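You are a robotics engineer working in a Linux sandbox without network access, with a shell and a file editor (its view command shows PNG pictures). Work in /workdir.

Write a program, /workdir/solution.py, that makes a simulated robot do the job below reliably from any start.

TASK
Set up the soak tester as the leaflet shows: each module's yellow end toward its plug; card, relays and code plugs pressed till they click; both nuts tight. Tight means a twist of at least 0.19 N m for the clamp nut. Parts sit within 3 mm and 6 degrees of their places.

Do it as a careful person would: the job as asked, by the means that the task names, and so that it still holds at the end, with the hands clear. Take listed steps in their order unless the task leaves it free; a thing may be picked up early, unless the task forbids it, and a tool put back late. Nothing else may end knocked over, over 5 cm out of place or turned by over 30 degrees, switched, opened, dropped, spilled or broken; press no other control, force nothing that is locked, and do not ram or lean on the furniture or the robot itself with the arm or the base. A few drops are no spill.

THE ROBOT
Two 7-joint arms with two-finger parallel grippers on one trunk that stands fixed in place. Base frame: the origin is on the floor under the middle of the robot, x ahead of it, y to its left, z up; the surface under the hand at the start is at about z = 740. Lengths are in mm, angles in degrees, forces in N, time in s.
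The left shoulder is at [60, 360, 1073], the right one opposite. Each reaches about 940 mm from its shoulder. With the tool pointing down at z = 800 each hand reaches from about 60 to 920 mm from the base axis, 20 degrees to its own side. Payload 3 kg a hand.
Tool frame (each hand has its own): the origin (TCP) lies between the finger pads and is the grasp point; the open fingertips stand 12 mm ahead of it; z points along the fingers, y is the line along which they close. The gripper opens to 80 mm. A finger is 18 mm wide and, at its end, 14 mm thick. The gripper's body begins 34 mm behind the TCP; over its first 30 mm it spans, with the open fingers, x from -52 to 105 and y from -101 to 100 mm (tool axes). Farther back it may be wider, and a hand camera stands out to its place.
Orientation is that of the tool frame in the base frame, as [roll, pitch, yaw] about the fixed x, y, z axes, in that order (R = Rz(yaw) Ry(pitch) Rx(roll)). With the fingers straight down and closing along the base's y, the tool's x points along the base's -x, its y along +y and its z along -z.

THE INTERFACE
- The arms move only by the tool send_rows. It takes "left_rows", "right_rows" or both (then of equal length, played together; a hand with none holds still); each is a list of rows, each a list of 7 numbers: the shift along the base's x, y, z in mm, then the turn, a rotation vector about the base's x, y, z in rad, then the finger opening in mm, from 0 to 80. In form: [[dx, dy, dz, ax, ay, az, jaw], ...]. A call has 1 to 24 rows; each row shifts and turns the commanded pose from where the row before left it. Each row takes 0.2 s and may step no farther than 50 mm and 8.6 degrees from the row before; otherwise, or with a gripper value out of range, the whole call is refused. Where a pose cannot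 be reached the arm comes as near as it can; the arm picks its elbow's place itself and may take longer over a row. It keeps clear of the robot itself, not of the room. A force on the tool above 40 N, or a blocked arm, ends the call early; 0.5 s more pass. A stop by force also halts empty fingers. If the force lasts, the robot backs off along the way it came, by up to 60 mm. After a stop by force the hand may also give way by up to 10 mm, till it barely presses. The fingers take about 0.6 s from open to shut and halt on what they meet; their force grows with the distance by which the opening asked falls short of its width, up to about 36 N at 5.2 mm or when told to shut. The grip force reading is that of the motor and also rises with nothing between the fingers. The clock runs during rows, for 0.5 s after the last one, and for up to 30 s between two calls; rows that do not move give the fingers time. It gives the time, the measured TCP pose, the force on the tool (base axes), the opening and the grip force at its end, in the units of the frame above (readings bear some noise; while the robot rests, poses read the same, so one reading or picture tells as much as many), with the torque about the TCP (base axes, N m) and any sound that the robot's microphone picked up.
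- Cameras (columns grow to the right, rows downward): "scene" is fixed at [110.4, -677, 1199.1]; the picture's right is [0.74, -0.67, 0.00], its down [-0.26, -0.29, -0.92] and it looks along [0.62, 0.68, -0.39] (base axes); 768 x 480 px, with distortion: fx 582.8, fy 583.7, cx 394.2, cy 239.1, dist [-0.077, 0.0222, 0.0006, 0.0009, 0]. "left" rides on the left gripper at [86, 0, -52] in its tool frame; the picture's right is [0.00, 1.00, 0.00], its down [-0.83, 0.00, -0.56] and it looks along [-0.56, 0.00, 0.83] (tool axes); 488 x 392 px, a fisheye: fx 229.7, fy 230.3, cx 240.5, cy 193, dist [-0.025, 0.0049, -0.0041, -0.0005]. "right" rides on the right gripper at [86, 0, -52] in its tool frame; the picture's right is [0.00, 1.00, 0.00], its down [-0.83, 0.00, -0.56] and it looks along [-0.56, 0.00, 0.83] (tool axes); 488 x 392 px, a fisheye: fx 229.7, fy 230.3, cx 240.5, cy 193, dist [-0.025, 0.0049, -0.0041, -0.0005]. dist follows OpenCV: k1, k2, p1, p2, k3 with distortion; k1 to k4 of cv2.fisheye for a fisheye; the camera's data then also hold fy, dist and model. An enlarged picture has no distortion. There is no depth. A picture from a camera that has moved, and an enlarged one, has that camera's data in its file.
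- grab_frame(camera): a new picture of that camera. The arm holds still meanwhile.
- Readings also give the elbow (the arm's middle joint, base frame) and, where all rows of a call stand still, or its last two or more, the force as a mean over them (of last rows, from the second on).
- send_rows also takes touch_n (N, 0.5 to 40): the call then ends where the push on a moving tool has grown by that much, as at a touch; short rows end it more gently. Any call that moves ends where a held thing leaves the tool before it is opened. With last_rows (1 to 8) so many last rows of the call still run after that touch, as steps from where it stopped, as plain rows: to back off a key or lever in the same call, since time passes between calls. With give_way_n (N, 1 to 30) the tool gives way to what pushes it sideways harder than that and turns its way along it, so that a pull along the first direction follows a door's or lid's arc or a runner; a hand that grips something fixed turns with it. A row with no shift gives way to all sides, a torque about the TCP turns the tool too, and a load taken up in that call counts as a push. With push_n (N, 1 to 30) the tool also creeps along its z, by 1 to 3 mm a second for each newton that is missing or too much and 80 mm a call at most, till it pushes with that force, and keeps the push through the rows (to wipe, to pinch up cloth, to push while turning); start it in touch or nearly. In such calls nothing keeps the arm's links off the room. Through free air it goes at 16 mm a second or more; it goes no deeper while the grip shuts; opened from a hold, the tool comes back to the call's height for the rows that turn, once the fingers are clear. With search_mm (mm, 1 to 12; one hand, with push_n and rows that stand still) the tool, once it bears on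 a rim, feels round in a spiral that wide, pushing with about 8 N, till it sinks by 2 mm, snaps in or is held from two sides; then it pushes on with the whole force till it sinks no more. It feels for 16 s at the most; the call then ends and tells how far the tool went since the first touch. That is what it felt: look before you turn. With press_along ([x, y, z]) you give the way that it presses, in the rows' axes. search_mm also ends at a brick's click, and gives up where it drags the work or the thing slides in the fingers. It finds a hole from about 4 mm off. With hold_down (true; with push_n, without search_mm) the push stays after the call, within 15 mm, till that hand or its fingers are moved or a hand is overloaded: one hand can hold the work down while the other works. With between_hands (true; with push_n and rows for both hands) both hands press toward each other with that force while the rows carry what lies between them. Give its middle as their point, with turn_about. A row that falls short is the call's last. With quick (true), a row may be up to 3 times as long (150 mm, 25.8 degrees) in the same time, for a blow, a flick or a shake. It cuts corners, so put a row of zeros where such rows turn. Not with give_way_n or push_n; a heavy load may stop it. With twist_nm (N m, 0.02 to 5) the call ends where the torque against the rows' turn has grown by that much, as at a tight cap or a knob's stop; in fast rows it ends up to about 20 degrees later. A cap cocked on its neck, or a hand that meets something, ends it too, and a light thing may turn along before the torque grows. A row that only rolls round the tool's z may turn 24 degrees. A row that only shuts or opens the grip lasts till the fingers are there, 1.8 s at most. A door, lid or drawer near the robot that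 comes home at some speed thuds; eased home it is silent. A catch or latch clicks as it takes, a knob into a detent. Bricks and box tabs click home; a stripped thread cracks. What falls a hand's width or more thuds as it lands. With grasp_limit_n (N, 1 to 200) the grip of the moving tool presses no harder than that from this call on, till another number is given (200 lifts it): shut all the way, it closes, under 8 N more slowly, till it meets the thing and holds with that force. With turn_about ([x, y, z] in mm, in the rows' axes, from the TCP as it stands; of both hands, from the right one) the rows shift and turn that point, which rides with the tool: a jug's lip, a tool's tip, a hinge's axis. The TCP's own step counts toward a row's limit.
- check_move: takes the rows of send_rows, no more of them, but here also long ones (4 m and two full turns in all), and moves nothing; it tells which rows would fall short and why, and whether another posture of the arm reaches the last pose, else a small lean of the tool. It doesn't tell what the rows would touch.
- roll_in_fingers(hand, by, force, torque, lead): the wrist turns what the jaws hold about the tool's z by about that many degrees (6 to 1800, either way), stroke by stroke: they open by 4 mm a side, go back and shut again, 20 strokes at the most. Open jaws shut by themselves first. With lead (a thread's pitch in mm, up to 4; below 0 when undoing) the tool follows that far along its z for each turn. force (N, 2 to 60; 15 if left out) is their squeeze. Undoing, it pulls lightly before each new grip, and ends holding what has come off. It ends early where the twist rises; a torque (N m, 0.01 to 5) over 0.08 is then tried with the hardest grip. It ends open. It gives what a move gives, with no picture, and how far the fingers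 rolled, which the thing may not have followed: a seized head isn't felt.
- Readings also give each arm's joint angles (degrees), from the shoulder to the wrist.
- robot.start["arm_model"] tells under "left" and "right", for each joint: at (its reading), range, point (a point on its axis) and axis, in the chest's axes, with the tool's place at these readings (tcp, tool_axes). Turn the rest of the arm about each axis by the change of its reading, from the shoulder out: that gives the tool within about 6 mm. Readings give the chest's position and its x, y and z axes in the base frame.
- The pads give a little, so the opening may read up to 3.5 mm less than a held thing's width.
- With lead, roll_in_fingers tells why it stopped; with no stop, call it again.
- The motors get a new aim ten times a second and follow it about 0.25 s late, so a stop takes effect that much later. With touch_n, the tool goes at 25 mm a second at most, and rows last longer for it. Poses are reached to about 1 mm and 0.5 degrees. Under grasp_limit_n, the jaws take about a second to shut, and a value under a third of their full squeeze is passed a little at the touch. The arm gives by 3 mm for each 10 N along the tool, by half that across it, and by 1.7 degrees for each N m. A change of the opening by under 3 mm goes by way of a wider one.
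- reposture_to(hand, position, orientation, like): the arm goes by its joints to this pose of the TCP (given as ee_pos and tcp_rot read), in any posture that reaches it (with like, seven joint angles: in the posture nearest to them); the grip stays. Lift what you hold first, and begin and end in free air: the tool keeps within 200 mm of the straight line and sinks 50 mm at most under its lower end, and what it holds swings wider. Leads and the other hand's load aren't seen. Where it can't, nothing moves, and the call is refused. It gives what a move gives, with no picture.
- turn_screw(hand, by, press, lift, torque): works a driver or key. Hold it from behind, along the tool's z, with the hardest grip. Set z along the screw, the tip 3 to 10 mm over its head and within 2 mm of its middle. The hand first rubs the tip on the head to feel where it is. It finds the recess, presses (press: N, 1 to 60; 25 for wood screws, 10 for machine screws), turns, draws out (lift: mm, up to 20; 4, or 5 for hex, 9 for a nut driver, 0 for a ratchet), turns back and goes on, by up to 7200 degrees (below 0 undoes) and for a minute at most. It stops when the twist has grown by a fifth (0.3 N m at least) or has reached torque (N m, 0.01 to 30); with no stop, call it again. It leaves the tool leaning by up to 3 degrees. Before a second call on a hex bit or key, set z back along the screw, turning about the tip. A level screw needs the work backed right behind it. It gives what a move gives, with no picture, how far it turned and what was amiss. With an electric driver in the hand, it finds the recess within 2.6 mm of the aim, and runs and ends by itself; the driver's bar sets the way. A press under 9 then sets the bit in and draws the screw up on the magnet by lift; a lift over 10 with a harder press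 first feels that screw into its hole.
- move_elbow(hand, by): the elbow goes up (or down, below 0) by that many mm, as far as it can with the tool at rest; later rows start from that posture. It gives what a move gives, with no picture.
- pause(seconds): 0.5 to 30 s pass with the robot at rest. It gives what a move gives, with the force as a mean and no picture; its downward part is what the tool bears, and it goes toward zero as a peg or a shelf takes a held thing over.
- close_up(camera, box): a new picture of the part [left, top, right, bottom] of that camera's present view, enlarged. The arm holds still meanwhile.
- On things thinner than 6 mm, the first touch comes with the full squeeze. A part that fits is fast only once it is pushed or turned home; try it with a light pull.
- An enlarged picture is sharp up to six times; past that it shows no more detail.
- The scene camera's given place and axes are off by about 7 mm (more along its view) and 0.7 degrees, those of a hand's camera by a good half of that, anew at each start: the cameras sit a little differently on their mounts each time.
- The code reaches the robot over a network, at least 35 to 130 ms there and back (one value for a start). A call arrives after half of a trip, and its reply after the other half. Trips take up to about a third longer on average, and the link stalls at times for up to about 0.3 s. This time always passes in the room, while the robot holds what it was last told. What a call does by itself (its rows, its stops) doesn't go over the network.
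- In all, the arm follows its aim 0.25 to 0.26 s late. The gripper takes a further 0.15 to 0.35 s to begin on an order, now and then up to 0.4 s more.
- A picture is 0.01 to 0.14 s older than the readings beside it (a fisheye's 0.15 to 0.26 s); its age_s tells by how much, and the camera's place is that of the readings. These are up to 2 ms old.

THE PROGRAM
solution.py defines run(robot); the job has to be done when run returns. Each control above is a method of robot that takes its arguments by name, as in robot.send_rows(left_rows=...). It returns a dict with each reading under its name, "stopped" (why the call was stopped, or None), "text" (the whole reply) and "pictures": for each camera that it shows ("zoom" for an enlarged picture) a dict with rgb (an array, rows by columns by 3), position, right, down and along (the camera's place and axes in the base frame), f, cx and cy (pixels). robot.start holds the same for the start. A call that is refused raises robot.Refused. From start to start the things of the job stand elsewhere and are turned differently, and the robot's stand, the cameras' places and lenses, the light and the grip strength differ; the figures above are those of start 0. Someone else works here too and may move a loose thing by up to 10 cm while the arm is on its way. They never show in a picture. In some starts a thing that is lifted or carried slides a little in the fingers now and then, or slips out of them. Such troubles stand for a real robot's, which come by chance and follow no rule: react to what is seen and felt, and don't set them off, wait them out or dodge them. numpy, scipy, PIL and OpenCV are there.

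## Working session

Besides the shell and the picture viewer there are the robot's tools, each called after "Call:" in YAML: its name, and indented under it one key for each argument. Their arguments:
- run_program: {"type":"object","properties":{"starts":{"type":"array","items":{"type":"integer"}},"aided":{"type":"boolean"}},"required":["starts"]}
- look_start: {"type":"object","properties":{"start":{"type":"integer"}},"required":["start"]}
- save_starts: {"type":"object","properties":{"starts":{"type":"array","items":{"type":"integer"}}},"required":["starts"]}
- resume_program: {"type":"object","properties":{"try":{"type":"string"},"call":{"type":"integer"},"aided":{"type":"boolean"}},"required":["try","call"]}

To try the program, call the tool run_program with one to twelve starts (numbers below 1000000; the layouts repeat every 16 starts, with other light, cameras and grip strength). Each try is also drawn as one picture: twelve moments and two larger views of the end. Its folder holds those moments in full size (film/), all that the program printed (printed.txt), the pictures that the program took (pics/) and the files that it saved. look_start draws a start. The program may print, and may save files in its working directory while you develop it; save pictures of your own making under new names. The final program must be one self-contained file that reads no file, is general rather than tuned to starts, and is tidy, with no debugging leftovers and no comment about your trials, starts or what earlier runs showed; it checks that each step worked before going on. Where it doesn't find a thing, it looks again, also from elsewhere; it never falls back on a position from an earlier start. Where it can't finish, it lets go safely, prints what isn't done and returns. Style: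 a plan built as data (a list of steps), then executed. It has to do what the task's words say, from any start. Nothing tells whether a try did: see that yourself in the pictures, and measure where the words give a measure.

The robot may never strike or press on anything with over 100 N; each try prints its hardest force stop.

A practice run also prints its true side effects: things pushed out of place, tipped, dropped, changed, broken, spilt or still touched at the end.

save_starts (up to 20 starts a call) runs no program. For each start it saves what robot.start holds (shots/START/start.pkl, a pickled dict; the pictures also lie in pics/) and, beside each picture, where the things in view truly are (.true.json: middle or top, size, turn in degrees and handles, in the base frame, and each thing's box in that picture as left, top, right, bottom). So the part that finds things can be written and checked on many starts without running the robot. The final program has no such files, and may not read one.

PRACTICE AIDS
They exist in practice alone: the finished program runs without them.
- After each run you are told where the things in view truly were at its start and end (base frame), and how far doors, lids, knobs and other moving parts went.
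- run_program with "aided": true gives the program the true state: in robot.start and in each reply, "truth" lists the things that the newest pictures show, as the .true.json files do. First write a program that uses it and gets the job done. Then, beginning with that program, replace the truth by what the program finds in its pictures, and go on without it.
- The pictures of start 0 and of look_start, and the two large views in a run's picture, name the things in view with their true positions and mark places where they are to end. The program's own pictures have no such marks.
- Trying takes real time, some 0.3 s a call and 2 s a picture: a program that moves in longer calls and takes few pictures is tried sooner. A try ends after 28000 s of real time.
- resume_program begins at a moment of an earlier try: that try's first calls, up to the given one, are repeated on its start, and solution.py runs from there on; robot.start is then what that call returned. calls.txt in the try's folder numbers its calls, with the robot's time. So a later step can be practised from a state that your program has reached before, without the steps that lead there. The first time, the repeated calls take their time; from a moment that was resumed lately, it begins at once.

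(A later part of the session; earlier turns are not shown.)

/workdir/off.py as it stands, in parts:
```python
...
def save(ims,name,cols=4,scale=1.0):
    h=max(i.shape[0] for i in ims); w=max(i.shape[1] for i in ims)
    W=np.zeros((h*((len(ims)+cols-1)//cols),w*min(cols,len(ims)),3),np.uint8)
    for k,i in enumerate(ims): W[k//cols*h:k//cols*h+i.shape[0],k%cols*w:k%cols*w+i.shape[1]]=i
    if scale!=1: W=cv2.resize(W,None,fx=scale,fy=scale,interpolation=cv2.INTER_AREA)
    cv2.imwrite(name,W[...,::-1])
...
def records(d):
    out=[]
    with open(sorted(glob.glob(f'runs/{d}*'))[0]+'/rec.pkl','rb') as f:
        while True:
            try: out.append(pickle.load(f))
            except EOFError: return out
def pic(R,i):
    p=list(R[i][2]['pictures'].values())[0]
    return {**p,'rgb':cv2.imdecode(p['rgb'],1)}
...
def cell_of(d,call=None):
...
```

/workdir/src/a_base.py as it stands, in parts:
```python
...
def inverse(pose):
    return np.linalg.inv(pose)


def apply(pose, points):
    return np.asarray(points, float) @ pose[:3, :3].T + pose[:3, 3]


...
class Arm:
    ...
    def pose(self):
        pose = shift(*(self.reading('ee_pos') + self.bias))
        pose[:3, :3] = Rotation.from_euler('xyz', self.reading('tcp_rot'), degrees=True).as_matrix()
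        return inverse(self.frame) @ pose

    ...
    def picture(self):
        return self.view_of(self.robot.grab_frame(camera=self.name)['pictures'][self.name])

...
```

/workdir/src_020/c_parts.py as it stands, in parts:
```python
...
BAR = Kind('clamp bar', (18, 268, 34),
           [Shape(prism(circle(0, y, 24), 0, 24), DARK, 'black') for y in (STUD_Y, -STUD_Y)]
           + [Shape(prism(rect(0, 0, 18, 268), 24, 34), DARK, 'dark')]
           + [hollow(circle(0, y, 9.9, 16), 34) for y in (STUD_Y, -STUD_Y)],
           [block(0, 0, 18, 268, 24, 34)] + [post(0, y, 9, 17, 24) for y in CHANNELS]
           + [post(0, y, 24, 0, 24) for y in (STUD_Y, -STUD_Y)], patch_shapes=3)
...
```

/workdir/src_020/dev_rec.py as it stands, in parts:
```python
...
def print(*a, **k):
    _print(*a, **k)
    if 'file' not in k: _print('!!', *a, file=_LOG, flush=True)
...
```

Call:
run_program:
  starts: [50,51,52,53,54,55,56,57,58,59,60,61]

```text
start 50: the program ran to its end; ended at 2975 s after 1389 calls; force stops 1, the hardest at 40 N; side effects: none; picture: runs/021_start50/film.png
truly, at the start (base frame, mm): test socket middle [697.0, 113.0, 745.0], turned -55.0 degrees; test socket middle [709.0, 214.0, 745.0], turned -101.0 degrees; test socket middle [808.0, 155.0, 745.0], turned -81.0 degrees; test socket middle [774.0, 226.0, 745.0], turned -84.0 degrees; reference module middle [614.0, 199.0, 744.0], turned -80.0 degrees; reference module middle [709.0, 285.0, 744.0], turned -70.0 degrees; reference module middle [833.0, 229.0, 744.0], turned -61.0 degrees; reference module middle [837.0, 350.0, 744.0], turned -131.0 degrees; clamp bar middle [906.0, 214.0, 757.0], turned -82.0 degrees; logger card middle [859.0, -392.0, 769.0], turned -61.0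 degrees; relay middle [688.0, -146.0, 750.0], turned -90.0 degrees; relay middle [698.0, -206.0, 750.0], turned -83.0 degrees; relay middle [679.0, -377.0, 750.0], turned -80.0 degrees; relay middle [765.0, -454.0, 750.0], turned -70.0 degrees; code plug middle [630.0, -299.0, 748.0], turned -83.0 degrees; code plug middle [750.0, -204.0, 748.0], turned -86.0 degrees
truly, at the end (base frame, mm): test socket middle [780.0, -26.0, 759.0], turned 90.0 degrees; test socket middle [780.0, -74.0, 759.0], turned -90.0 degrees; test socket middle [780.0, -122.0, 759.0], turned -90.0 degrees; test socket middle [780.0, 22.0, 759.0], turned -90.0 degrees; reference module middle [781.0, -27.0, 766.0], turned -90.0 degrees; reference module middle [779.0, 22.0, 766.0], turned -90.0 degrees; reference module middle [780.0, -122.0, 766.0], turned -91.0 degrees; reference module middle [780.0, -75.0, 766.0], turned -90.0 degrees; clamp bar middle [788.0, -51.0, 771.0], turned -90.0 degrees; logger card middle [846.0, -50.0, 779.0], turned -90.0 degrees; relay middle [820.0, 22.0, 765.0], turned -90.0 degrees; relay middle [820.0, -26.0, 764.0], turned 89.0 degrees; relay middle [820.0, -122.0, 765.0], turned -90.0 degrees; relay middle [820.0, -74.0, 764.0], turned 90.0 degrees; code plug middle [738.0, 22.0, 763.0], turned -90.0 degrees; code plug middle [738.0, -26.0, 763.0], turned -90.0 degrees
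socket 3: test drop
module 2: test drop
module 2: the fingers did not close on the module
module 4: the left arm was stopped: stopped in row 7 (left hand): the force on the tool passed its limit at 40 N (the re
card: test drop
card: the fingers did not close on the card
card: test drop
relay 2: test drop
relay 3: test drop
relay 3: test drop
red plug: test drop
clamp bar: test drop
clamp bar: test drop
left nut: test drop

start 51: the program ran to its end; ended at 2359 s after 1082 calls; force stops 0; side effects: none; picture: runs/021_start51/film.png
truly, at the start (base frame, mm): test socket middle [596.0, 95.0, 745.0], turned -82.0 degrees; test socket middle [658.0, 230.0, 745.0], turned -75.0 degrees; test socket middle [687.0, 74.0, 745.0], turned -87.0 degrees; test socket middle [810.0, 134.0, 745.0], turned -112.0 degrees; reference module middle [766.0, 216.0, 744.0], turned -132.0 degrees; reference module middle [680.0, 356.0, 744.0], turned -99.0 degrees; reference module middle [837.0, 237.0, 744.0], turned -64.0 degrees; reference module middle [837.0, 321.0, 744.0], turned -108.0 degrees; clamp bar middle [886.0, 271.0, 757.0], turned -93.0 degrees; logger card middle [836.0, -346.0, 769.0], turned -79.0 degrees; relay middle [672.0, -217.0, 750.0], turned -112.0 degrees; relay middle [771.0, -224.0, 750.0], turned -59.0 degrees; relay middle [771.0, -347.0, 750.0], turned -121.0 degrees; relay middle [685.0, -454.0, 750.0], turned -71.0 degrees; code plug middle [628.0, -230.0, 748.0], turned -59.0 degrees; code plug middle [689.0, -146.0, 748.0], turned -58.0 degrees
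truly, at the end (base frame, mm): test socket middle [780.0, -26.0, 759.0], turned -90.0 degrees; test socket middle [780.0, -74.0, 759.0], turned -90.0 degrees; test socket middle [780.0, 22.0, 759.0], turned -90.0 degrees; test socket middle [780.0, -122.0, 759.0], turned 90.0 degrees; reference module middle [780.0, -74.0, 766.0], turned -90.0 degrees; reference module middle [780.0, -122.0, 766.0], turned -90.0 degrees; reference module middle [780.0, -26.0, 766.0], turned -90.0 degrees; reference module middle [780.0, 22.0, 766.0], turned -90.0 degrees; clamp bar middle [788.0, -50.0, 771.0], turned -90.0 degrees; logger card middle [846.0, -50.0, 779.0], turned -90.0 degrees; relay middle [820.0, 22.0, 764.0], turned 90.0 degrees; relay middle [820.0, -74.0, 765.0], turned -90.0 degrees; relay middle [820.0, -26.0, 764.0], turned -91.0 degrees; relay middle [820.0, -122.0, 764.0], turned -90.0 degrees; code plug middle [738.0, 22.0, 763.0], turned -90.0 degrees; code plug middle [738.0, -26.0, 763.0], turned -90.0 degrees
socket 1: test drop
module 3: test drop
module 4: test drop
card: test drop
card: test drop
relay 1: test drop
clamp bar: test drop
left nut: test drop

start 52: the program ran to its end; ended at 1821 s after 995 calls; force stops 0; side effects: none; picture: runs/021_start52/film.png
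truly, at the start (base frame, mm): test socket middle [641.0, 74.0, 745.0], turned -114.0 degrees; test socket middle [712.0, 169.0, 745.0], turned -62.0 degrees; test socket middle [790.0, 162.0, 745.0], turned -122.0 degrees; test socket middle [785.0, 226.0, 745.0], turned -99.0 degrees; reference module middle [664.0, 245.0, 744.0], turned -99.0 degrees; reference module middle [719.0, 319.0, 744.0], turned -76.0 degrees; reference module middle [714.0, 250.0, 744.0], turned -107.0 degrees; reference module middle [787.0, 328.0, 744.0], turned -119.0 degrees; clamp bar middle [868.0, 230.0, 757.0], turned -94.0 degrees; logger card middle [918.0, -387.0, 769.0], turned -54.0 degrees; relay middle [688.0, -146.0, 750.0], turned -96.0 degrees; relay middle [662.0, -246.0, 750.0], turned -120.0 degrees; relay middle [743.0, -250.0, 750.0], turned -104.0 degrees; relay middle [676.0, -408.0, 750.0], turned -92.0 degrees; code plug middle [711.0, -343.0, 748.0], turned -97.0 degrees; code plug middle [644.0, -176.0, 748.0], turned -109.0 degrees
truly, at the end (base frame, mm): test socket middle [780.0, -26.0, 759.0], turned -90.0 degrees; test socket middle [780.0, -74.0, 759.0], turned -90.0 degrees; test socket middle [780.0, -123.0, 759.0], turned -90.0 degrees; test socket middle [780.0, 22.0, 759.0], turned -90.0 degrees; reference module middle [780.0, -123.0, 766.0], turned -90.0 degrees; reference module middle [780.0, 22.0, 766.0], turned -91.0 degrees; reference module middle [781.0, -74.0, 766.0], turned -90.0 degrees; reference module middle [779.0, -27.0, 766.0], turned -90.0 degrees; clamp bar middle [969.0, 249.0, 753.0], turned -96.0 degrees; logger card middle [846.0, -50.0, 779.0], turned -90.0 degrees; relay middle [820.0, 22.0, 764.0], turned -90.0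 degrees; relay middle [820.0, -26.0, 765.0], turned -90.0 degrees; relay middle [820.0, -74.0, 764.0], turned -90.0 degrees; relay middle [820.0, -122.0, 764.0], turned -90.0 degrees; code plug middle [738.0, 22.0, 763.0], turned -90.0 degrees; code plug middle [738.0, -26.0, 763.0], turned -90.0 degrees
socket 4: test drop
module 3: the left arm was stopped: stopped in row 13 (left hand): the held thing left the tool; the commanded pose is n
relay 2: the right arm was stopped: stopped in row 17 (right hand): the held thing left the tool; the commanded pose is
relay 2: test drop
relay 3: test drop
yellow plug: test drop
clamp bar: no clamp bar is within reach
clamp bar: no clamp bar is within reach
clamp bar: no clamp bar is within reach
clamp bar: no clamp bar is within reach
clamp bar: no clamp bar is within reach
clamp bar: no clamp bar is within reach
NOT DONE clamp bar: given up

start 53: the program ran to its end; ended at 2189 s after 1042 calls; force stops 0; side effects: none; picture: runs/021_start53/film.png
truly, at the start (base frame, mm): test socket middle [640.0, 154.0, 745.0], turned -80.0 degrees; test socket middle [706.0, 230.0, 745.0], turned -84.0 degrees; test socket middle [723.0, 122.0, 745.0], turned -83.0 degrees; test socket middle [810.0, 178.0, 745.0], turned -46.0 degrees; reference module middle [831.0, 273.0, 744.0], turned -89.0 degrees; reference module middle [766.0, 242.0, 744.0], turned -103.0 degrees; reference module middle [751.0, 290.0, 744.0], turned -104.0 degrees; reference module middle [758.0, 335.0, 744.0], turned -73.0 degrees; clamp bar middle [887.0, 232.0, 757.0], turned -92.0 degrees; logger card middle [894.0, -357.0, 769.0], turned -98.0 degrees; relay middle [775.0, -211.0, 750.0], turned -92.0 degrees; relay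 middle [820.0, -294.0, 750.0], turned -82.0 degrees; relay middle [661.0, -311.0, 750.0], turned -70.0 degrees; relay middle [656.0, -353.0, 750.0], turned -68.0 degrees; code plug middle [593.0, -269.0, 748.0], turned -133.0 degrees; code plug middle [615.0, -134.0, 748.0], turned -85.0 degrees
truly, at the end (base frame, mm): test socket middle [780.0, 22.0, 759.0], turned -90.0 degrees; test socket middle [780.0, -26.0, 759.0], turned 90.0 degrees; test socket middle [780.0, -74.0, 759.0], turned 90.0 degrees; test socket middle [780.0, -122.0, 759.0], turned -90.0 degrees; reference module middle [779.0, 22.0, 766.0], turned -91.0 degrees; reference module middle [780.0, -27.0, 766.0], turned -90.0 degrees; reference module middle [779.0, -121.0, 766.0], turned -90.0 degrees; reference module middle [780.0, -74.0, 766.0], turned -90.0 degrees; clamp bar middle [788.0, -50.0, 771.0], turned -90.0 degrees; logger card middle [846.0, -50.0, 779.0], turned -91.0 degrees; relay middle [820.0, -122.0, 764.0], turned -90.0 degrees; relay middle [820.0, -26.0, 764.0], turned -90.0 degrees; relay middle [820.0, -74.0, 764.0], turned -90.0 degrees; relay middle [820.0, 22.0, 764.0], turned 90.0 degrees; code plug middle [738.0, 22.0, 763.0], turned -91.0 degrees; code plug middle [738.0, -26.0, 763.0], turned -91.0 degrees
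socket 3: test drop
module 3: test drop
module 4: test drop
card: test drop
relay 2: test drop
relay 4: test drop
clamp bar: test drop
left nut: test drop

start 54: the program ran to its end; ended at 1487 s after 812 calls; force stops 0; side effects: none; picture: runs/021_start54/film.png
truly, at the start (base frame, mm): test socket middle [612.0, 106.0, 745.0], turned -71.0 degrees; test socket middle [679.0, 198.0, 745.0], turned -116.0 degrees; test socket middle [777.0, 115.0, 745.0], turned -117.0 degrees; test socket middle [753.0, 226.0, 745.0], turned -92.0 degrees; reference module middle [620.0, 195.0, 744.0], turned -122.0 degrees; reference module middle [729.0, 355.0, 744.0], turned -48.0 degrees; reference module middle [786.0, 300.0, 744.0], turned -90.0 degrees; reference module middle [801.0, 384.0, 744.0], turned -89.0 degrees; clamp bar middle [857.0, 255.0, 757.0], turned -86.0 degrees; logger card middle [890.0, -380.0, 769.0], turned -117.0 degrees; relay middle [776.0, -205.0, 750.0], turned -88.0 degrees; relay middle [739.0, -280.0, 750.0], turned -90.0 degrees; relay middle [808.0, -363.0, 750.0], turned -62.0 degrees; relay middle [831.0, -458.0, 750.0], turned -106.0 degrees; code plug middle [708.0, -365.0, 748.0], turned -71.0 degrees; code plug middle [629.0, -144.0, 748.0], turned -84.0 degrees
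truly, at the end (base frame, mm): test socket middle [780.0, -26.0, 759.0], turned -90.0 degrees; test socket middle [780.0, -74.0, 759.0], turned -90.0 degrees; test socket middle [780.0, -123.0, 759.0], turned -90.0 degrees; test socket middle [780.0, 22.0, 759.0], turned -90.0 degrees; reference module middle [780.0, -26.0, 766.0], turned -89.0 degrees; reference module middle [780.0, -74.0, 766.0], turned -91.0 degrees; reference module middle [779.0, -123.0, 766.0], turned -90.0 degrees; reference module middle [780.0, 22.0, 766.0], turned -90.0 degrees; clamp bar middle [702.0, -131.0, 757.0], turned -88.0 degrees; logger card middle [846.0, -50.0, 779.0], turned -90.0 degrees; relay middle [820.0, -122.0, 764.0], turned -90.0 degrees; relay middle [820.0, -74.0, 765.0], turned -90.0 degrees; relay middle [820.0, 22.0, 764.0], turned -90.0 degrees; relay middle [820.0, -26.0, 764.0], turned -90.0 degrees; code plug middle [738.0, 22.0, 763.0], turned -90.0 degrees; code plug middle [738.0, -26.0, 763.0], turned -90.0 degrees
socket 4: test drop
module 4: test drop
clamp bar: test drop
clamp bar: no clamp bar is within reach
clamp bar: no clamp bar is within reach
clamp bar: no clamp bar is within reach
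clamp bar: no clamp bar is within reach
clamp bar: no clamp bar is within reach
NOT DONE clamp bar: given up

start 55: the program ran to its end; ended at 3614 s after 1583 calls; force stops 2, the hardest at 56 N; side effects: none; picture: runs/021_start55/film.png
truly, at the start (base frame, mm): test socket middle [633.0, 71.0, 745.0], turned -58.0 degrees; test socket middle [670.0, 237.0, 745.0], turned -65.0 degrees; test socket middle [796.0, 141.0, 745.0], turned -127.0 degrees; test socket middle [700.0, 171.0, 745.0], turned -60.0 degrees; reference module middle [800.0, 195.0, 744.0], turned -94.0 degrees; reference module middle [651.0, 366.0, 744.0], turned -97.0 degrees; reference module middle [692.0, 290.0, 744.0], turned -82.0 degrees; reference module middle [777.0, 242.0, 744.0], turned -63.0 degrees; clamp bar middle [884.0, 196.0, 757.0], turned -87.0 degrees; logger card middle [849.0, -415.0, 769.0], turned -59.0 degrees; relay middle [885.0, -184.0, 750.0], turned -95.0 degrees; relay middle [789.0, -258.0, 750.0], turned -80.0 degrees; relay middle [839.0, -292.0, 750.0], turned -118.0 degrees; relay middle [742.0, -409.0, 750.0], turned -92.0 degrees; code plug middle [620.0, -364.0, 748.0], turned -133.0 degrees; code plug middle [611.0, -212.0, 748.0], turned -94.0 degrees
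truly, at the end (base frame, mm): test socket middle [780.0, -26.0, 759.0], turned -90.0 degrees; test socket middle [780.0, -74.0, 759.0], turned -90.0 degrees; test socket middle [780.0, -122.0, 759.0], turned -90.0 degrees; test socket middle [780.0, 22.0, 759.0], turned 89.0 degrees; reference module middle [780.0, 21.0, 766.0], turned -91.0 degrees; reference module middle [780.0, -123.0, 766.0], turned -90.0 degrees; reference module middle [779.0, -75.0, 766.0], turned -90.0 degrees; reference module middle [780.0, -27.0, 766.0], turned -90.0 degrees; clamp bar middle [586.0, -51.0, 753.0], turned 90.0 degrees; logger card middle [846.0, -50.0, 779.0], turned 90.0 degrees; relay middle [820.0, -122.0, 765.0], turned -90.0 degrees; relay middle [820.0, -74.0, 764.0], turned -90.0 degrees; relay middle [820.0, 22.0, 765.0], turned -90.0 degrees; relay middle [820.0, -26.0, 764.0], turned 90.0 degrees; code plug middle [738.0, 22.0, 763.0], turned -90.0 degrees; code plug middle [738.0, -26.0, 763.0], turned -90.0 degrees
socket 1: test drop
module 1: test drop
module 4: test drop
module 4: test drop
card: test drop
card: the right arm was stopped: out of reach
card: the right arm was stopped: out of reach
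card: the right arm was stopped: out of reach
card: the right arm was stopped: out of reach
blue plug: test drop
clamp bar: test drop
clamp bar: the left arm was stopped: stopped in row 16 (left hand): the force on the tool passed its limit at 56 N (the r
clamp bar: the left arm was stopped: stopped in row 4 (left hand): the force on the tool passed its limit at 41 N (the re
clamp bar: test drop
clamp bar: the clamp bar does not come to stand
clamp bar: the clamp bar does not come to stand
NOT DONE clamp bar: given up

start 56: the program ran to its end; ended at 2151 s after 1152 calls; force stops 0; side effects: none; picture: runs/021_start56/film.png
truly, at the start (base frame, mm): test socket middle [628.0, 89.0, 745.0], turned -84.0 degrees; test socket middle [688.0, 207.0, 745.0], turned -76.0 degrees; test socket middle [783.0, 136.0, 745.0], turned -109.0 degrees; test socket middle [778.0, 191.0, 745.0], turned -93.0 degrees; reference module middle [623.0, 265.0, 744.0], turned -74.0 degrees; reference module middle [732.0, 345.0, 744.0], turned -117.0 degrees; reference module middle [784.0, 246.0, 744.0], turned -100.0 degrees; reference module middle [705.0, 285.0, 744.0], turned -90.0 degrees; clamp bar middle [874.0, 197.0, 757.0], turned -81.0 degrees; logger card middle [891.0, -382.0, 769.0], turned -58.0 degrees; relay middle [641.0, -149.0, 750.0], turned -51.0 degrees; relay middle [772.0, -258.0, 750.0], turned -73.0 degrees; relay middle [661.0, -239.0, 750.0], turned -95.0 degrees; relay middle [768.0, -388.0, 750.0], turned -112.0 degrees; code plug middle [675.0, -371.0, 748.0], turned -78.0 degrees; code plug middle [651.0, -204.0, 748.0], turned -101.0 degrees
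truly, at the end (base frame, mm): test socket middle [780.0, 22.0, 759.0], turned -90.0 degrees; test socket middle [780.0, -122.0, 759.0], turned -90.0 degrees; test socket middle [780.0, -26.0, 759.0], turned -90.0 degrees; test socket middle [780.0, -74.0, 759.0], turned -90.0 degrees; reference module middle [780.0, -74.0, 766.0], turned -90.0 degrees; reference module middle [780.0, 22.0, 766.0], turned -90.0 degrees; reference module middle [779.0, -27.0, 766.0], turned -90.0 degrees; reference module middle [590.0, 70.0, 744.0], turned 180.0 degrees; clamp bar middle [874.0, 197.0, 757.0], turned -81.0 degrees; logger card middle [891.0, -382.0, 769.0], turned -58.0 degrees; relay middle [641.0, -149.0, 750.0], turned -51.0 degrees; relay middle [772.0, -258.0, 750.0], turned -73.0 degrees; relay middle [661.0, -239.0, 750.0], turned -95.0 degrees; relay middle [768.0, -388.0, 750.0], turned -112.0 degrees; code plug middle [675.0, -371.0, 748.0], turned -78.0 degrees; code plug middle [651.0, -204.0, 748.0], turned -101.0 degrees
socket 4: the socket is not where it was
socket 4: the socket does not lie right
module 4: test drop
module 4: the module does not come to stand
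module 4: test drop
module 4: the module does not come to stand
module 4: the module does not come to stand
module 4: the module does not come to stand
NOT DONE module 4: given up

start 57: the program ran to its end; ended at 2479 s after 1142 calls; force stops 0; side effects: none; picture: runs/021_start57/film.png
truly, at the start (base frame, mm): test socket middle [594.0, 59.0, 745.0], turned -90.0 degrees; test socket middle [613.0, 216.0, 745.0], turned -79.0 degrees; test socket middle [788.0, 134.0, 745.0], turned -63.0 degrees; test socket middle [759.0, 200.0, 745.0], turned -64.0 degrees; reference module middle [654.0, 282.0, 744.0], turned -96.0 degrees; reference module middle [691.0, 356.0, 744.0], turned -58.0 degrees; reference module middle [818.0, 276.0, 744.0], turned -91.0 degrees; reference module middle [769.0, 359.0, 744.0], turned -101.0 degrees; clamp bar middle [898.0, 253.0, 757.0], turned -105.0 degrees; logger card middle [858.0, -383.0, 769.0], turned -92.0 degrees; relay middle [889.0, -230.0, 750.0], turned -85.0 degrees; relay middle [792.0, -297.0, 750.0], turned -55.0 degrees; relay middle [656.0, -371.0, 750.0], turned -114.0 degrees; relay middle [898.0, -291.0, 750.0], turned -73.0 degrees; code plug middle [646.0, -276.0, 748.0], turned -116.0 degrees; code plug middle [601.0, -210.0, 748.0], turned -67.0 degrees
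truly, at the end (base frame, mm): test socket middle [780.0, -26.0, 759.0], turned -90.0 degrees; test socket middle [780.0, 22.0, 759.0], turned -90.0 degrees; test socket middle [780.0, -74.0, 759.0], turned -90.0 degrees; test socket middle [780.0, -123.0, 759.0], turned -90.0 degrees; reference module middle [780.0, -74.0, 766.0], turned -90.0 degrees; reference module middle [780.0, -123.0, 766.0], turned -90.0 degrees; reference module middle [780.0, 22.0, 766.0], turned -90.0 degrees; reference module middle [780.0, -27.0, 766.0], turned -90.0 degrees; clamp bar middle [788.0, -51.0, 771.0], turned -90.0 degrees; logger card middle [846.0, -50.0, 779.0], turned -90.0 degrees; relay middle [820.0, 22.0, 765.0], turned -90.0 degrees; relay middle [820.0, -26.0, 764.0], turned -90.0 degrees; relay middle [820.0, -74.0, 764.0], turned 90.0 degrees; relay middle [820.0, -122.0, 764.0], turned -90.0 degrees; code plug middle [738.0, 22.0, 763.0], turned -90.0 degrees; code plug middle [738.0, -26.0, 763.0], turned -90.0 degrees
socket 1: test drop
socket 1: the socket is not where it was
socket 4: the left arm was stopped: stopped in row 13 (left hand): the held thing left the tool; the commanded pose is n
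card: test drop
relay 3: test drop
clamp bar: test drop
clamp bar: test drop
clamp bar: no clamp bar is within reach
left nut: test drop
right nut: test drop

start 58: the program ran to its end; ended at 1102 s after 567 calls; force stops 0; side effects: none; picture: runs/021_start58/film.png
truly, at the start (base frame, mm): test socket middle [626.0, 106.0, 745.0], turned -67.0 degrees; test socket middle [709.0, 209.0, 745.0], turned -106.0 degrees; test socket middle [672.0, 30.0, 745.0], turned -106.0 degrees; test socket middle [783.0, 131.0, 745.0], turned -114.0 degrees; reference module middle [767.0, 242.0, 744.0], turned -85.0 degrees; reference module middle [635.0, 205.0, 744.0], turned -71.0 degrees; reference module middle [770.0, 290.0, 744.0], turned -113.0 degrees; reference module middle [817.0, 230.0, 744.0], turned -80.0 degrees; clamp bar middle [937.0, 234.0, 757.0], turned -120.0 degrees; logger card middle [875.0, -412.0, 769.0], turned -79.0 degrees; relay middle [704.0, -150.0, 750.0], turned -110.0 degrees; relay middle [809.0, -236.0, 750.0], turned -105.0 degrees; relay middle [753.0, -353.0, 750.0], turned -100.0 degrees; relay middle [782.0, -449.0, 750.0], turned -86.0 degrees; code plug middle [601.0, -264.0, 748.0], turned -106.0 degrees; code plug middle [615.0, -142.0, 748.0], turned -51.0 degrees
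truly, at the end (base frame, mm): test socket middle [780.0, -75.0, 759.0], turned -90.0 degrees; test socket middle [780.0, -122.0, 759.0], turned -90.0 degrees; test socket middle [780.0, -26.0, 759.0], turned -90.0 degrees; test socket middle [780.0, 22.0, 759.0], turned -90.0 degrees; reference module middle [780.0, 22.0, 766.0], turned -90.0 degrees; reference module middle [780.0, -27.0, 766.0], turned -90.0 degrees; reference module middle [781.0, -122.0, 766.0], turned -90.0 degrees; reference module middle [781.0, -75.0, 766.0], turned -90.0 degrees; clamp bar middle [937.0, 234.0, 757.0], turned -120.0 degrees; logger card middle [855.0, -222.0, 743.0], turned -89.0 degrees; relay middle [704.0, -150.0, 750.0], turned -110.0 degrees; relay middle [886.0, -253.0, 750.0], turned -100.0 degrees; relay middle [753.0, -353.0, 750.0], turned -100.0 degrees; relay middle [782.0, -449.0, 750.0], turned -86.0 degrees; code plug middle [601.0, -264.0, 748.0], turned -106.0 degrees; code plug middle [615.0, -142.0, 748.0], turned -51.0 degrees
socket 4: test drop
card: test drop
card: the fingers did not close on the card
card: the fingers did not close on the card
card: the fingers did not close on the card
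card: the fingers did not close on the card
card: the fingers did not close on the card
NOT DONE card: given up

start 59: the program ran to its end; ended at 1986 s after 1022 calls; force stops 0; side effects: none; picture: runs/021_start59/film.png
truly, at the start (base frame, mm): test socket middle [681.0, 151.0, 745.0], turned -56.0 degrees; test socket middle [645.0, 219.0, 745.0], turned -66.0 degrees; test socket middle [785.0, 140.0, 745.0], turned -108.0 degrees; test socket middle [809.0, 208.0, 745.0], turned -108.0 degrees; reference module middle [736.0, 299.0, 744.0], turned -114.0 degrees; reference module middle [644.0, 345.0, 744.0], turned -68.0 degrees; reference module middle [678.0, 282.0, 744.0], turned -99.0 degrees; reference module middle [743.0, 355.0, 744.0], turned -129.0 degrees; clamp bar middle [875.0, 231.0, 757.0], turned -93.0 degrees; logger card middle [930.0, -364.0, 769.0], turned -82.0 degrees; relay middle [821.0, -234.0, 750.0], turned -76.0 degrees; relay middle [792.0, -287.0, 750.0], turned -64.0 degrees; relay middle [744.0, -288.0, 750.0], turned -95.0 degrees; relay middle [822.0, -370.0, 750.0], turned -80.0 degrees; code plug middle [752.0, -250.0, 748.0], turned -122.0 degrees; code plug middle [636.0, -123.0, 748.0], turned -46.0 degrees
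truly, at the end (base frame, mm): test socket middle [780.0, -122.0, 759.0], turned -90.0 degrees; test socket middle [780.0, -74.0, 759.0], turned -90.0 degrees; test socket middle [780.0, -26.0, 759.0], turned -90.0 degrees; test socket middle [780.0, 22.0, 759.0], turned -90.0 degrees; reference module middle [781.0, 22.0, 766.0], turned -90.0 degrees; reference module middle [780.0, -121.0, 766.0], turned -90.0 degrees; reference module middle [780.0, -74.0, 766.0], turned -90.0 degrees; reference module middle [780.0, -26.0, 766.0], turned -90.0 degrees; clamp bar middle [630.0, -160.0, 757.0], turned -86.0 degrees; logger card middle [846.0, -50.0, 779.0], turned -90.0 degrees; relay middle [820.0, -122.0, 765.0], turned 90.0 degrees; relay middle [820.0, -74.0, 764.0], turned -90.0 degrees; relay middle [820.0, 22.0, 765.0], turned -90.0 degrees; relay middle [820.0, -26.0, 765.0], turned -90.0 degrees; code plug middle [738.0, 22.0, 763.0], turned 90.0 degrees; code plug middle [738.0, -26.0, 763.0], turned -90.0 degrees
socket 1: the socket is not where it was
card: test drop
relay 1: test drop
yellow plug: test drop
clamp bar: the clamp bar is not where it was
clamp bar: the right arm was stopped: stopped in row 11 (right hand): the held thing left the tool; the commanded pose is
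clamp bar: no clamp bar is within reach
clamp bar: no clamp bar is within reach
clamp bar: the clamp bar is not where it was
clamp bar: no clamp bar is within reach
NOT DONE clamp bar: given up

start 60: the program ran to its end; ended at 2615 s after 1241 calls; force stops 0; side effects: none; picture: runs/021_start60/film.png
truly, at the start (base frame, mm): test socket middle [642.0, 60.0, 745.0], turned -75.0 degrees; test socket middle [622.0, 219.0, 745.0], turned -84.0 degrees; test socket middle [735.0, 120.0, 745.0], turned -126.0 degrees; test socket middle [797.0, 194.0, 745.0], turned -48.0 degrees; reference module middle [625.0, 305.0, 744.0], turned -62.0 degrees; reference module middle [718.0, 218.0, 744.0], turned -57.0 degrees; reference module middle [715.0, 265.0, 744.0], turned -70.0 degrees; reference module middle [832.0, 342.0, 744.0], turned -90.0 degrees; clamp bar middle [895.0, 166.0, 757.0], turned -82.0 degrees; logger card middle [855.0, -356.0, 769.0], turned -81.0 degrees; relay middle [697.0, -126.0, 750.0], turned -104.0 degrees; relay middle [804.0, -210.0, 750.0], turned -98.0 degrees; relay middle [754.0, -266.0, 750.0], turned -77.0 degrees; relay middle [665.0, -379.0, 750.0], turned -95.0 degrees; code plug middle [760.0, -383.0, 748.0], turned -121.0 degrees; code plug middle [652.0, -216.0, 748.0], turned -76.0 degrees
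truly, at the end (base frame, mm): test socket middle [780.0, -26.0, 759.0], turned -90.0 degrees; test socket middle [780.0, 22.0, 759.0], turned -90.0 degrees; test socket middle [780.0, -123.0, 759.0], turned -90.0 degrees; test socket middle [780.0, -74.0, 759.0], turned -90.0 degrees; reference module middle [781.0, -123.0, 766.0], turned -90.0 degrees; reference module middle [780.0, -25.0, 766.0], turned -90.0 degrees; reference module middle [780.0, -75.0, 766.0], turned -90.0 degrees; reference module middle [779.0, 21.0, 766.0], turned -90.0 degrees; clamp bar middle [788.0, -50.0, 771.0], turned -90.0 degrees; logger card middle [846.0, -50.0, 779.0], turned -90.0 degrees; relay middle [820.0, 22.0, 764.0], turned -90.0 degrees; relay middle [820.0, -122.0, 764.0], turned -90.0 degrees; relay middle [820.0, -26.0, 764.0], turned 90.0 degrees; relay middle [820.0, -74.0, 764.0], turned 90.0 degrees; code plug middle [738.0, 22.0, 763.0], turned -90.0 degrees; code plug middle [738.0, -26.0, 763.0], turned -90.0 degrees
socket 1: test drop
module 3: the right arm was stopped: stopped in row 11 (right hand): the held thing left the tool; the commanded pose is
white plug: no click was heard
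white plug: test drop
white plug: the right arm was stopped: stopped in row 12 (right hand): the held thing left the tool; the commanded pose is
white plug: test drop
blue plug: test drop
clamp bar: test drop
clamp bar: the clamp bar is not where it was
clamp bar: test drop
left nut: test drop
right nut: test drop

start 61: the program ran to its end; ended at 2737 s after 1348 calls; force stops 0; side effects: none; picture: runs/021_start61/film.png
truly, at the start (base frame, mm): test socket middle [622.0, 115.0, 745.0], turned -118.0 degrees; test socket middle [669.0, 224.0, 745.0], turned -80.0 degrees; test socket middle [753.0, 128.0, 745.0], turned -66.0 degrees; test socket middle [834.0, 198.0, 745.0], turned -100.0 degrees; reference module middle [738.0, 251.0, 744.0], turned -93.0 degrees; reference module middle [647.0, 289.0, 744.0], turned -47.0 degrees; reference module middle [739.0, 196.0, 744.0], turned -81.0 degrees; reference module middle [777.0, 352.0, 744.0], turned -112.0 degrees; clamp bar middle [922.0, 267.0, 757.0], turned -84.0 degrees; logger card middle [843.0, -389.0, 769.0], turned -120.0 degrees; relay middle [642.0, -238.0, 750.0], turned -90.0 degrees; relay middle [758.0, -207.0, 750.0], turned -99.0 degrees; relay middle [670.0, -278.0, 750.0], turned -117.0 degrees; relay middle [832.0, -288.0, 750.0], turned -70.0 degrees; code plug middle [667.0, -372.0, 748.0], turned -131.0 degrees; code plug middle [805.0, -221.0, 748.0], turned -119.0 degrees
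truly, at the end (base frame, mm): test socket middle [780.0, -26.0, 759.0], turned -90.0 degrees; test socket middle [780.0, -74.0, 759.0], turned -90.0 degrees; test socket middle [780.0, -122.0, 759.0], turned -89.0 degrees; test socket middle [780.0, 22.0, 759.0], turned -90.0 degrees; reference module middle [780.0, 21.0, 766.0], turned -90.0 degrees; reference module middle [780.0, -122.0, 766.0], turned -89.0 degrees; reference module middle [780.0, -74.0, 766.0], turned -90.0 degrees; reference module middle [780.0, -25.0, 766.0], turned -90.0 degrees; clamp bar middle [788.0, -51.0, 771.0], turned -90.0 degrees; logger card middle [846.0, -50.0, 779.0], turned -90.0 degrees; relay middle [821.0, 22.0, 765.0], turned -90.0 degrees; relay middle [820.0, -122.0, 765.0], turned -90.0 degrees; relay middle [820.0, -26.0, 764.0], turned 90.0 degrees; relay middle [820.0, -74.0, 764.0], turned -90.0 degrees; code plug middle [738.0, 22.0, 763.0], turned -90.0 degrees; code plug middle [738.0, -26.0, 763.0], turned -90.0 degrees
nut: test drop
socket 3: test drop
module 1: the module does not go in
module 1: test drop
module 3: the module does not go in
card: test drop
relay 2: test drop
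relay 4: test drop
clamp bar: test drop
clamp bar: the clamp bar is not where it was
```

```bash
cd /workdir; f(){ echo "== $1"; sed 's/  */ /g' runs/021_start$1/log.txt | grep -v '^ seen [12]' | awk "/$2/{p=1} p" | head -${3:-30} | cut -c1-${4:-200}; }; grep -n "survey" runs/021_start52/log.txt | cut -c1-150; f 52 "^blue plug" 26; f 54 "^clamp bar" 24; f 59 "^clamp bar" 44
```

```text
5:survey 0 {} [array([274.4 , -69.69])]
45:survey 0 {'clamp bar': 1} [array([274.4 , -69.69])]
80:survey 0 {'clamp bar': 1} [array([274.4 , -69.69])]
127:survey 0 {'clamp bar': 1, 'relay': 1} [array([274.4 , -69.69])]
139:survey 1 {'clamp bar': 1, 'relay': 1} [array([274.4 , -69.69])]
166:survey 0 {'clamp bar': 1, 'relay': 1} [array([274.4 , -69.69])]
208:survey 0 {'clamp bar': 1} [array([274.4 , -69.69])]
240:survey 0 {'clamp bar': 1} [array([274.4 , -69.69])]
246:survey 1 {'clamp bar': 1} [array([274.4 , -69.69])]
251:survey 2 {'clamp bar': 1} [array([274.4 , -69.69])]
257:survey 3 {'clamp bar': 1} [array([274.4 , -69.69])]
262:survey 4 {'clamp bar': 1} [array([274.4 , -69.69])]
== 52
blue plug call 809 right final [-42. -72.] [0. 0. 1.] 0.5 [ -8.03 -262.14] -3 grip 15.0 [ 0. 0. 16.] [0. 0. 0.]
 seen 3 [-0.02 -0.01 -0.3 ] 0.99 1.0 z -13.9
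 grip 14.3 [-0. 0.01 0.31] [-0.04 -0. 0.06] 1.0
 hand [-0. -0.02 0.01] [ 0.01 -0. -0.01] 0.97 14.3
 over (0, 0) [0.95 0.29] left 0.13 of 0.0 [ 0.16 -0.21] [-0.6 -2.3 1.3] snap
!! clamp bar: no clamp bar is within reach
TROUBLE call 829 [-41.38 -71.99 52.19] snap [23. 50. -4. 83. 4. 47. 17.]
survey 0 {'clamp bar': 1} [array([274.4 , -69.69])]
 odd [] [array([172.72, 312.38, -5.8 ])]
 locate clamp bar 487/0.79/103 404/0.46/96 locate clamp bar 502/0.81/106 153/0.24/79 -> (array([188.59, 299.89, -1.3 ]), array([-0.96, 0.01, -0.27]), 174) call 857
!! clamp bar: no clamp bar is within reach
TROUBLE call 857 [125.15 313.13 157.33] snap [ 17. 56. -15. 68. 14. 27. 1.]
 REPOSTURE left [ 7. 29. -27. 100. 15. 55. -26.]
survey 1 {'clamp bar': 1} [array([274.4 , -69.69])]
 odd [array([188.59, 299.89, -1.3 ])] [array([172.04, 295.72, -5.8 ])]
 locate clamp bar 520/0.80/106 514/0.79/105 locate clamp bar 519/0.79/106 142/0.22/78 -> (array([188.55, 300.05, -1.23]), array([-0.96, 0. , -0.28]), 174) call 895
!! clamp bar: no clamp bar is within reach
TROUBLE call 895 [124.01 296.78 159.49] snap [13. 55. -8. 68. 3. 27. 8.]
survey 2 {'clamp bar': 1} [array([274.4 , -69.69])]
 odd [array([188.55, 300.05, -1.23])] [array([173.18, 316.6 , -5.8 ])]
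 locate clamp bar 607/0.70/97 559/0.64/90 locate clamp bar 479/0.78/105 158/0.24/85 -> (array([188.25, 299.86, -1.03]), array([ 0.96, -0. , -0.27]), -6) call 924
!! clamp bar: no clamp bar is within reach
TROUBLE call 924 [124.62 317.57 158.16] snap [ 18. 56. -17. 69. 16. 27. -0.]
 REPOSTURE left [ 9. 30. -30. 100. 17. 55. -27.]
survey 3 {'clamp bar': 1} [array([274.4 , -69.69])]
 odd [array([188.25, 299.86, -1.03])] [array([172.67, 312.58, -5.8 ])]
== 54
clamp bar call 562 left via [-130. -80.] [0. 0. 1.] 3.1 [ 76.54 304.7 ] -176 grip 19.1 [ 0. 0. 29.] [ 6. 6. 90.]
 seen 3 [ 0.12 0.01 -0.5 ] 0.82 0.86 z -16.1
 grip 18.3 [-0.07 0.24 0.37] [-0.01 0.5 0.15] 1.0
 hand [ 0.14 0.28 -0.96] [-0.07 0.7 -0.33] 0.94 18.0
 down -0.42 [ 32. 61. 12. 71. -22. 44. -38.]
clamp bar call 581 right final [8. 0.] [0. 0. 1.] 3.6 [-130. -80.] 0 grip 18.0 [ 0. 0. 29.6] [ 3. -3. 90.]
 seen 3 [-0.05 0.02 -0.14] 0.82 1.0 z -14.4
 grip 17.7 [ 0.17 -0.03 -0.37] [-0.02 0.13 -0.15] 1.0
!! clamp bar: test drop
TROUBLE call 595 [-125.98 -39.88 64.04] snap [ 11. 38. 14. 105. -8. 36. -61.]
LOST clamp bar from [-130. -80. -13.8] stop [-125.88 -39.88 63.94] call 596 snap
survey 0 {'clamp bar': 1} [array([270.9, 23.1])]
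 odd [array([-125.68, -40.34, 49.96])] [array([-82.75, -78.95, -5.8 ])]
 locate clamp bar 244/0.34/125 223/0.31/108 locate clamp bar 250/0.34/127 -> None call 625
 locate clamp bar 76/0.17/43 54/0.15/10 locate clamp bar 68/0.15/46 54/0.13/150 -> None call 635
!! clamp bar: no clamp bar is within reach
TROUBLE call 635 [-156.87 -9.4 210.83] snap [ 38. 21. -7. 108. -16. 49. 86.]
survey 1 {'clamp bar': 1} [array([270.9, 23.1])]
 odd [array([-125.68, -40.34, 49.96])] [array([-69.7 , -67.52, -5.8 ])]
 locate clamp bar 399/0.65/164 395/0.49/2 locate clamp bar 233/0.27/13 -> None call 672
 locate clamp bar 54/0.12/55 30/0.16/9 locate clamp bar 61/0.15/124 59/0.13/57 -> None call 682
!! clamp bar: no clamp bar is within reach
TROUBLE call 682 [-155.89 -9.27 210.87] snap [ 37. 20. -7. 109. -16. 48. 86.]
survey 2 {'clamp bar': 1} [array([270.9, 23.1])]
== 59
clamp bar call 828 left via [-150. -180.] [0. 0. 1.] 4.8 [ 95.32 280.49] 177 grip 20.0 [ 0. 0. 29.6] [14. 8. 89.]
 seen 3 [ 0.01 -0.01 -0.19] 0.89 0.92 z -15.0
 grip 19.0 [ 0.46 0.22 -1.06] [-0.01 0.35 0.3 ] 1.0
 hand [ 0.19 1.35 -1.54] [-0.13 2.39 -0.65] 0.84 17.8
 down 0.69 [ 46. 69. 2. 56. -11. 41. -37.]
clamp bar call 847 right final [8. 0.] [0. 0. 1.] 4.2 [-150. -180.] 0 grip 18.0 [ 0. 0. 29.6] [ 3. -3. 90.]
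!! clamp bar: the clamp bar is not where it was
TROUBLE call 850 [-200.54 -199.83 189.89] snap [ -5. 7. 16. 131. 3. 42. -81.]
survey 0 {} [array([211.47, -6.85])]
clamp bar call 870 right final [8. 0.] [0. 0. 1.] 12.0 [-143.5 -180.65] -1 grip 18.0 [ 0. 0. 29.6] [ 3. -3. 90.]
 seen 3 [-0.12 -0.05 -0.16] 0.84 0.91 z -14.7
 grip 17.6 [ 0.12 -0.1 -0.44] [0.02 0.19 0.29] 0.88
!! clamp bar: the right arm was stopped: stopped in row 11 (right hand): the held thing left the tool; the commanded pose is
TROUBLE call 883 [-144.22 -32.09 59.38] snap [ 11. 37. 15. 108. -9. 34. -60.]
LOST clamp bar from [-143.5 -180.65 -13.84] stop [-144.22 -32.09 59.38] call 884 snap
survey 1 {'clamp bar': 1} [array([211.47, -6.85])]
 odd [array([-143.31, -32.73, 44.83])] []
 locate clamp bar 92/0.29/30 31/0.18/10 locate clamp bar 76/0.24/29 40/0.18/151 -> None call 919
!! clamp bar: no clamp bar is within reach
TROUBLE call 919 [-226.48 -32.66 189.05] snap [ 71. 24. -29. 116. -26. 22. 68.]
 REPOSTURE left [ 9. 29. -30. 100. 17. 55. -27.]
survey 2 {'clamp bar': 1} [array([211.47, -6.85])]
 odd [array([-143.31, -32.73, 44.83])] []
 locate clamp bar 64/0.16/57 65/0.14/46 locate clamp bar 66/0.16/56 61/0.16/118 -> None call 949
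!! clamp bar: no clamp bar is within reach
TROUBLE call 949 [-173.37 -0.77 205.62] snap [ 45. 20. -13. 111. -14. 47. 87.]
survey 3 {'clamp bar': 1} [array([211.47, -6.85])]
 odd [array([-143.31, -32.73, 44.83])] []
 locate clamp bar 384/0.61/174 26/0.15/27 locate clamp bar 394/0.63/174 161/0.23/1 -> (array([-149.68, -115.68, 27.52]), array([-0., -0., -1.]), -152) call 977
clamp bar call 977 right via [-146.42 240. ] [-0.97 0. -0.26] 60.3 [-149.68 -115.68] -152 grip 24.0 [ -2.67 -122. 5.85] [ -0. -130. -0.]
!! clamp bar: the clamp bar is not where it was
TROUBLE call 980 [-162.98 -187.35 246.34] snap [ 14. 44. -6. 64. 8. 122. 4.]
survey 4 {'clamp bar': 1} [array([211.47, -6.85])]
 odd [array([-149.68, -115.68, 27.52])] []
 locate clamp bar 56/0.11/16 33/0.11/16 locate clamp bar 56/0.12/15 42/0.11/149 -> None call 1018
!! clamp bar: no clamp bar is within reach
TROUBLE call 1018 [-181. -84.9 188.9] snap [ 31. 14. -6. 122. -20. 40. 85.]
!! NOT DONE clamp bar: given up
```

```bash
cd /workdir; sed 's/  */ /g' runs/021_start52/log.txt | grep -v '^ seen [12]' | sed -n '5,34p' | cut -c1-170; cat > t4.py <<'E'
from off import *
R=records('021_start52'); ims=[]
for i,(n,kw,r) in enumerate(R[:200]):
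    if n=='grab_frame' and kw['camera']=='left': ims.append(cv2.putText(np.ascontiguousarray(pic(R,i)['rgb'][::-1,::-1]),str(i),(5,20),0,0.7,(255,0,255),2))
    if r.get('heard') : print(i,n,r.get('heard'))
save(ims[2:],'pics/x.png',2,0.9)
E
python t4.py
```

```text
survey 0 {} [array([274.4 , -69.69])]
socket call 74 left final [ 0. 72.] [0. 0. 1.] 3.5 [ 5.18 276.41] -9 grip 32.0 [-6. 0. 16.14] [ 0. -8. 0.]
 seen 3 [ 0.02 -0.04 -0.33] 0.95 0.84 z -14.0
 grip 31.1 [0.01 0.09 0.04] [-0. -0. -0.04] 0.99
 hand [-0. -0.05 -0.05] [-0.02 -0. -0.03] 1.0 31.1
 over (0, 0) [-0.82 -0.01] left 0.2 of 0.0 [-0.22 0.09] [ 0.7 -0.6 1.2] 
 seated [-0.33 0.24 0.28] [ 0.12 -0.24 0.19] 1.0
socket call 97 right final [ 0. 24.] [0. 0. 1.] 8.4 [-139.07 124.03] -24 grip 46.0 [ 0. 0. 18.14] [ 6. -6. 90.]
 seen 3 [-0.01 -0.06 -0.15] 1.0 1.0 z -14.1
 grip 45.5 [-0.2 0.09 0.16] [-0.17 -0. 0.17] 1.0
 hand [-0.05 -0. -0.14] [ 0. -0. -0.01] 0.86 45.5
 over (0, 0) [-0.04 -0.06] left 2.42 of 2.75 [-0.74 0.03] [-0.8 1.5 -0.3] 
 seated [-0.74 0.21 0.12] [0.38 0.15 0.39] 1.0
socket call 120 left via [-130. 20.] [0. 0. 1.] 1.6 [-68.64 219.62] 28 grip 32.0 [ 0. 0. 15.] [0. 0. 0.]
 seen 3 [-0.03 -0.02 -0.12] 1.0 1.0 z -13.9
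 grip 31.0 [-0. -0.01 0.22] [ 0.06 -0. -0.13] 1.0
 hand [-0. -0.05 -0.01] [ 0.03 -0. 0. ] 1.0 31.0
 down -0.06 [29. 54. 5. 85. -6. 42. 36.]
socket call 138 right final [ 0. -24.] [0. 0. 1.] 8.1 [-130. 20.] 0 grip 46.0 [ 0. 0. 17.6] [ 3. -3. 90.]
 seen 3 [0.04 0.05 0.05] 1.0 1.0 z -13.8
 grip 45.7 [-0.19 -0. -0.01] [ 0.13 -0. -0.13] 1.0
 hand [ 0.02 -0. -0.1 ] [ 0.01 -0. -0.01] 0.8 45.7
 over (0, 0) [-0.41 0.42] left 2.12 of 2.25 [-0.4 0.32] [-0.4 0.3 -0.2] 
 seated [-0.22 0.31 0.1 ] [ 0.32 0.08 -0.26] 1.0
socket call 161 left via [-130. 0.] [0. 0. 1.] 1.7 [ 9.52 211.7 ] -32 grip 32.0 [ 0. 0. 15.] [0. 0. 0.]
 seen 3 [0.02 0.02 0.02] 1.0 1.0 z -13.3
 grip 31.5 [ 0.04 0.07 -0.05] [-0.12 0. -0.07] 1.0
!! socket 4: test drop
TROUBLE call 175 [-130.28 211.19 25.53] [ 15. 39. 4. 110. -4. 32. 2.]
LOST socket from [ 9.52 211.7 -13.74] stop [-130.18 211.29 25.43] call 176 
```

View /workdir/pics/x.png

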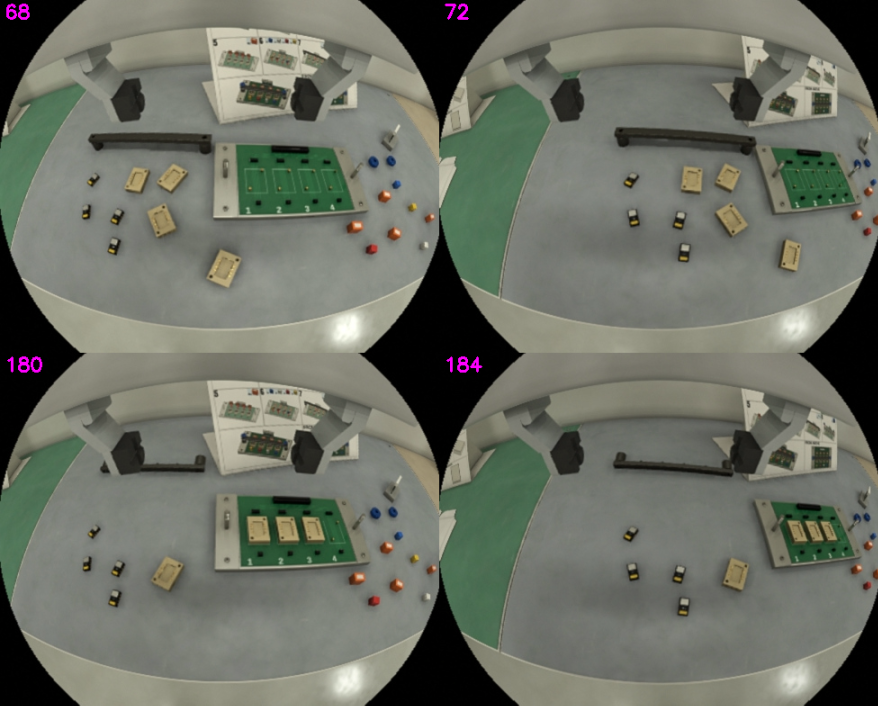

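```bash
cd /workdir; cat > t4.py <<'E'
from off import *
R=records('021_start52'); ims=[]
c=cell_of('021_start52'); F=c.arms[0].frame
for i,(n,kw,r) in enumerate(R[:180]):
    if i>72 and n=='send_rows' and 'left_rows' in kw:
        p=apply(inverse(F),r['left_ee_pos']); f=np.linalg.norm(r['left_wrist_force'])
        if p[1]>180: print(i,len(kw['left_rows']),p.round(),np.round(r['left_tcp_rot']),round(f,1),list(r['pictures']))
print([ (p.kind.name,p.pose[:2,3].round()) for p in c.parts if p.kind is BAR])
E
python t4.py; ls runs/021_start52/film | head -20; grep -c . runs/021_start52/calls.txt; sed -n '74,78p' runs/021_start52/calls.txt | cut -c1-200; ls runs/021_start52
```

```text
75 11 [ 76. 316.  76.] [180.   8. 171.] 0.4 []
77 8 [ 60. 218.  78.] [180.   8. 171.] 1.1 []
79 5 [ 60. 218.  78.] [180.   8. 171.] 0.5 []
80 9 [ -2. 278.  24.] [180.   8. 171.] 0.8 []
82 6 [ -0. 277.   4.] [-180.    8.  171.] 0.5 []
83 5 [  0. 278.   3.] [-180.    8.  171.] 1.2 []
85 4 [ -1. 278.  12.] [-180.    8.  171.] 0.6 []
98 17 [-91. 601. 197.] [180.   0. 180.] 0.8 []
122 14 [-31. 298.  77.] [ 180.   -0. -152.] 0.9 []
124 9 [ 15. 209.  77.] [ 180.   -0. -151.] 0.5 []
126 5 [ 16. 209.  77.] [ 180.   -0. -151.] 0.5 []
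127 9 [-69. 221.  25.] [ 180.    0. -152.] 0.6 []
129 6 [-68. 220.   1.] [ 180.    0. -152.] 0.4 []
130 5 [-68. 220.   1.] [ 180.    0. -152.] 1.1 []
132 4 [-68. 219.  10.] [ 180.    0. -152.] 1.1 []
139 22 [-90. 601. 199.] [-180.    0.  180.] 0.9 []
163 15 [ 45. 249. 111.] [180.   0. 148.] 0.8 []
168 9 [ 10. 212.  24.] [180.   0. 148.] 0.7 []
170 6 [  9. 212.   3.] [-180.    0.  148.] 1.2 []
171 5 [  9. 212.   3.] [-180.    0.  148.] 0.4 []
173 4 [  9. 211.  10.] [-180.    0.  148.] 1.0 []
174 9 [-130.  212.   26.] [-180.    0.  161.] 1.4 []
175 5 [-130.  212.   26.] [-180.    0.  161.] 0.8 []
176 3 [-130.  211.   26.] [-180.    0.  161.] 0.4 []
177 5 [-130.  211.   26.] [-180.    0.  161.] 0.9 []
178 9 [-131.  212.   92.] [-180.    0.  161.] 1.3 []
[('clamp bar', array([ 87., 280.]))]
00_0s.png
01_50s.png
02_90s.png
03_154s.png
04_263s.png
05_437s.png
06_611s.png
07_841s.png
08_1037s.png
09_1292s.png
10_1511s.png
11_1821s.png
995
74 114.3 s close_up
75 124.8 s send_rows
76 125.0 s close_up
77 127.4 s send_rows
78 127.6 s close_up
calls.txt
dump.pkl
film
film.png
log.txt
pics
printed.txt
rec.pkl
solution.py
states.pkl
```

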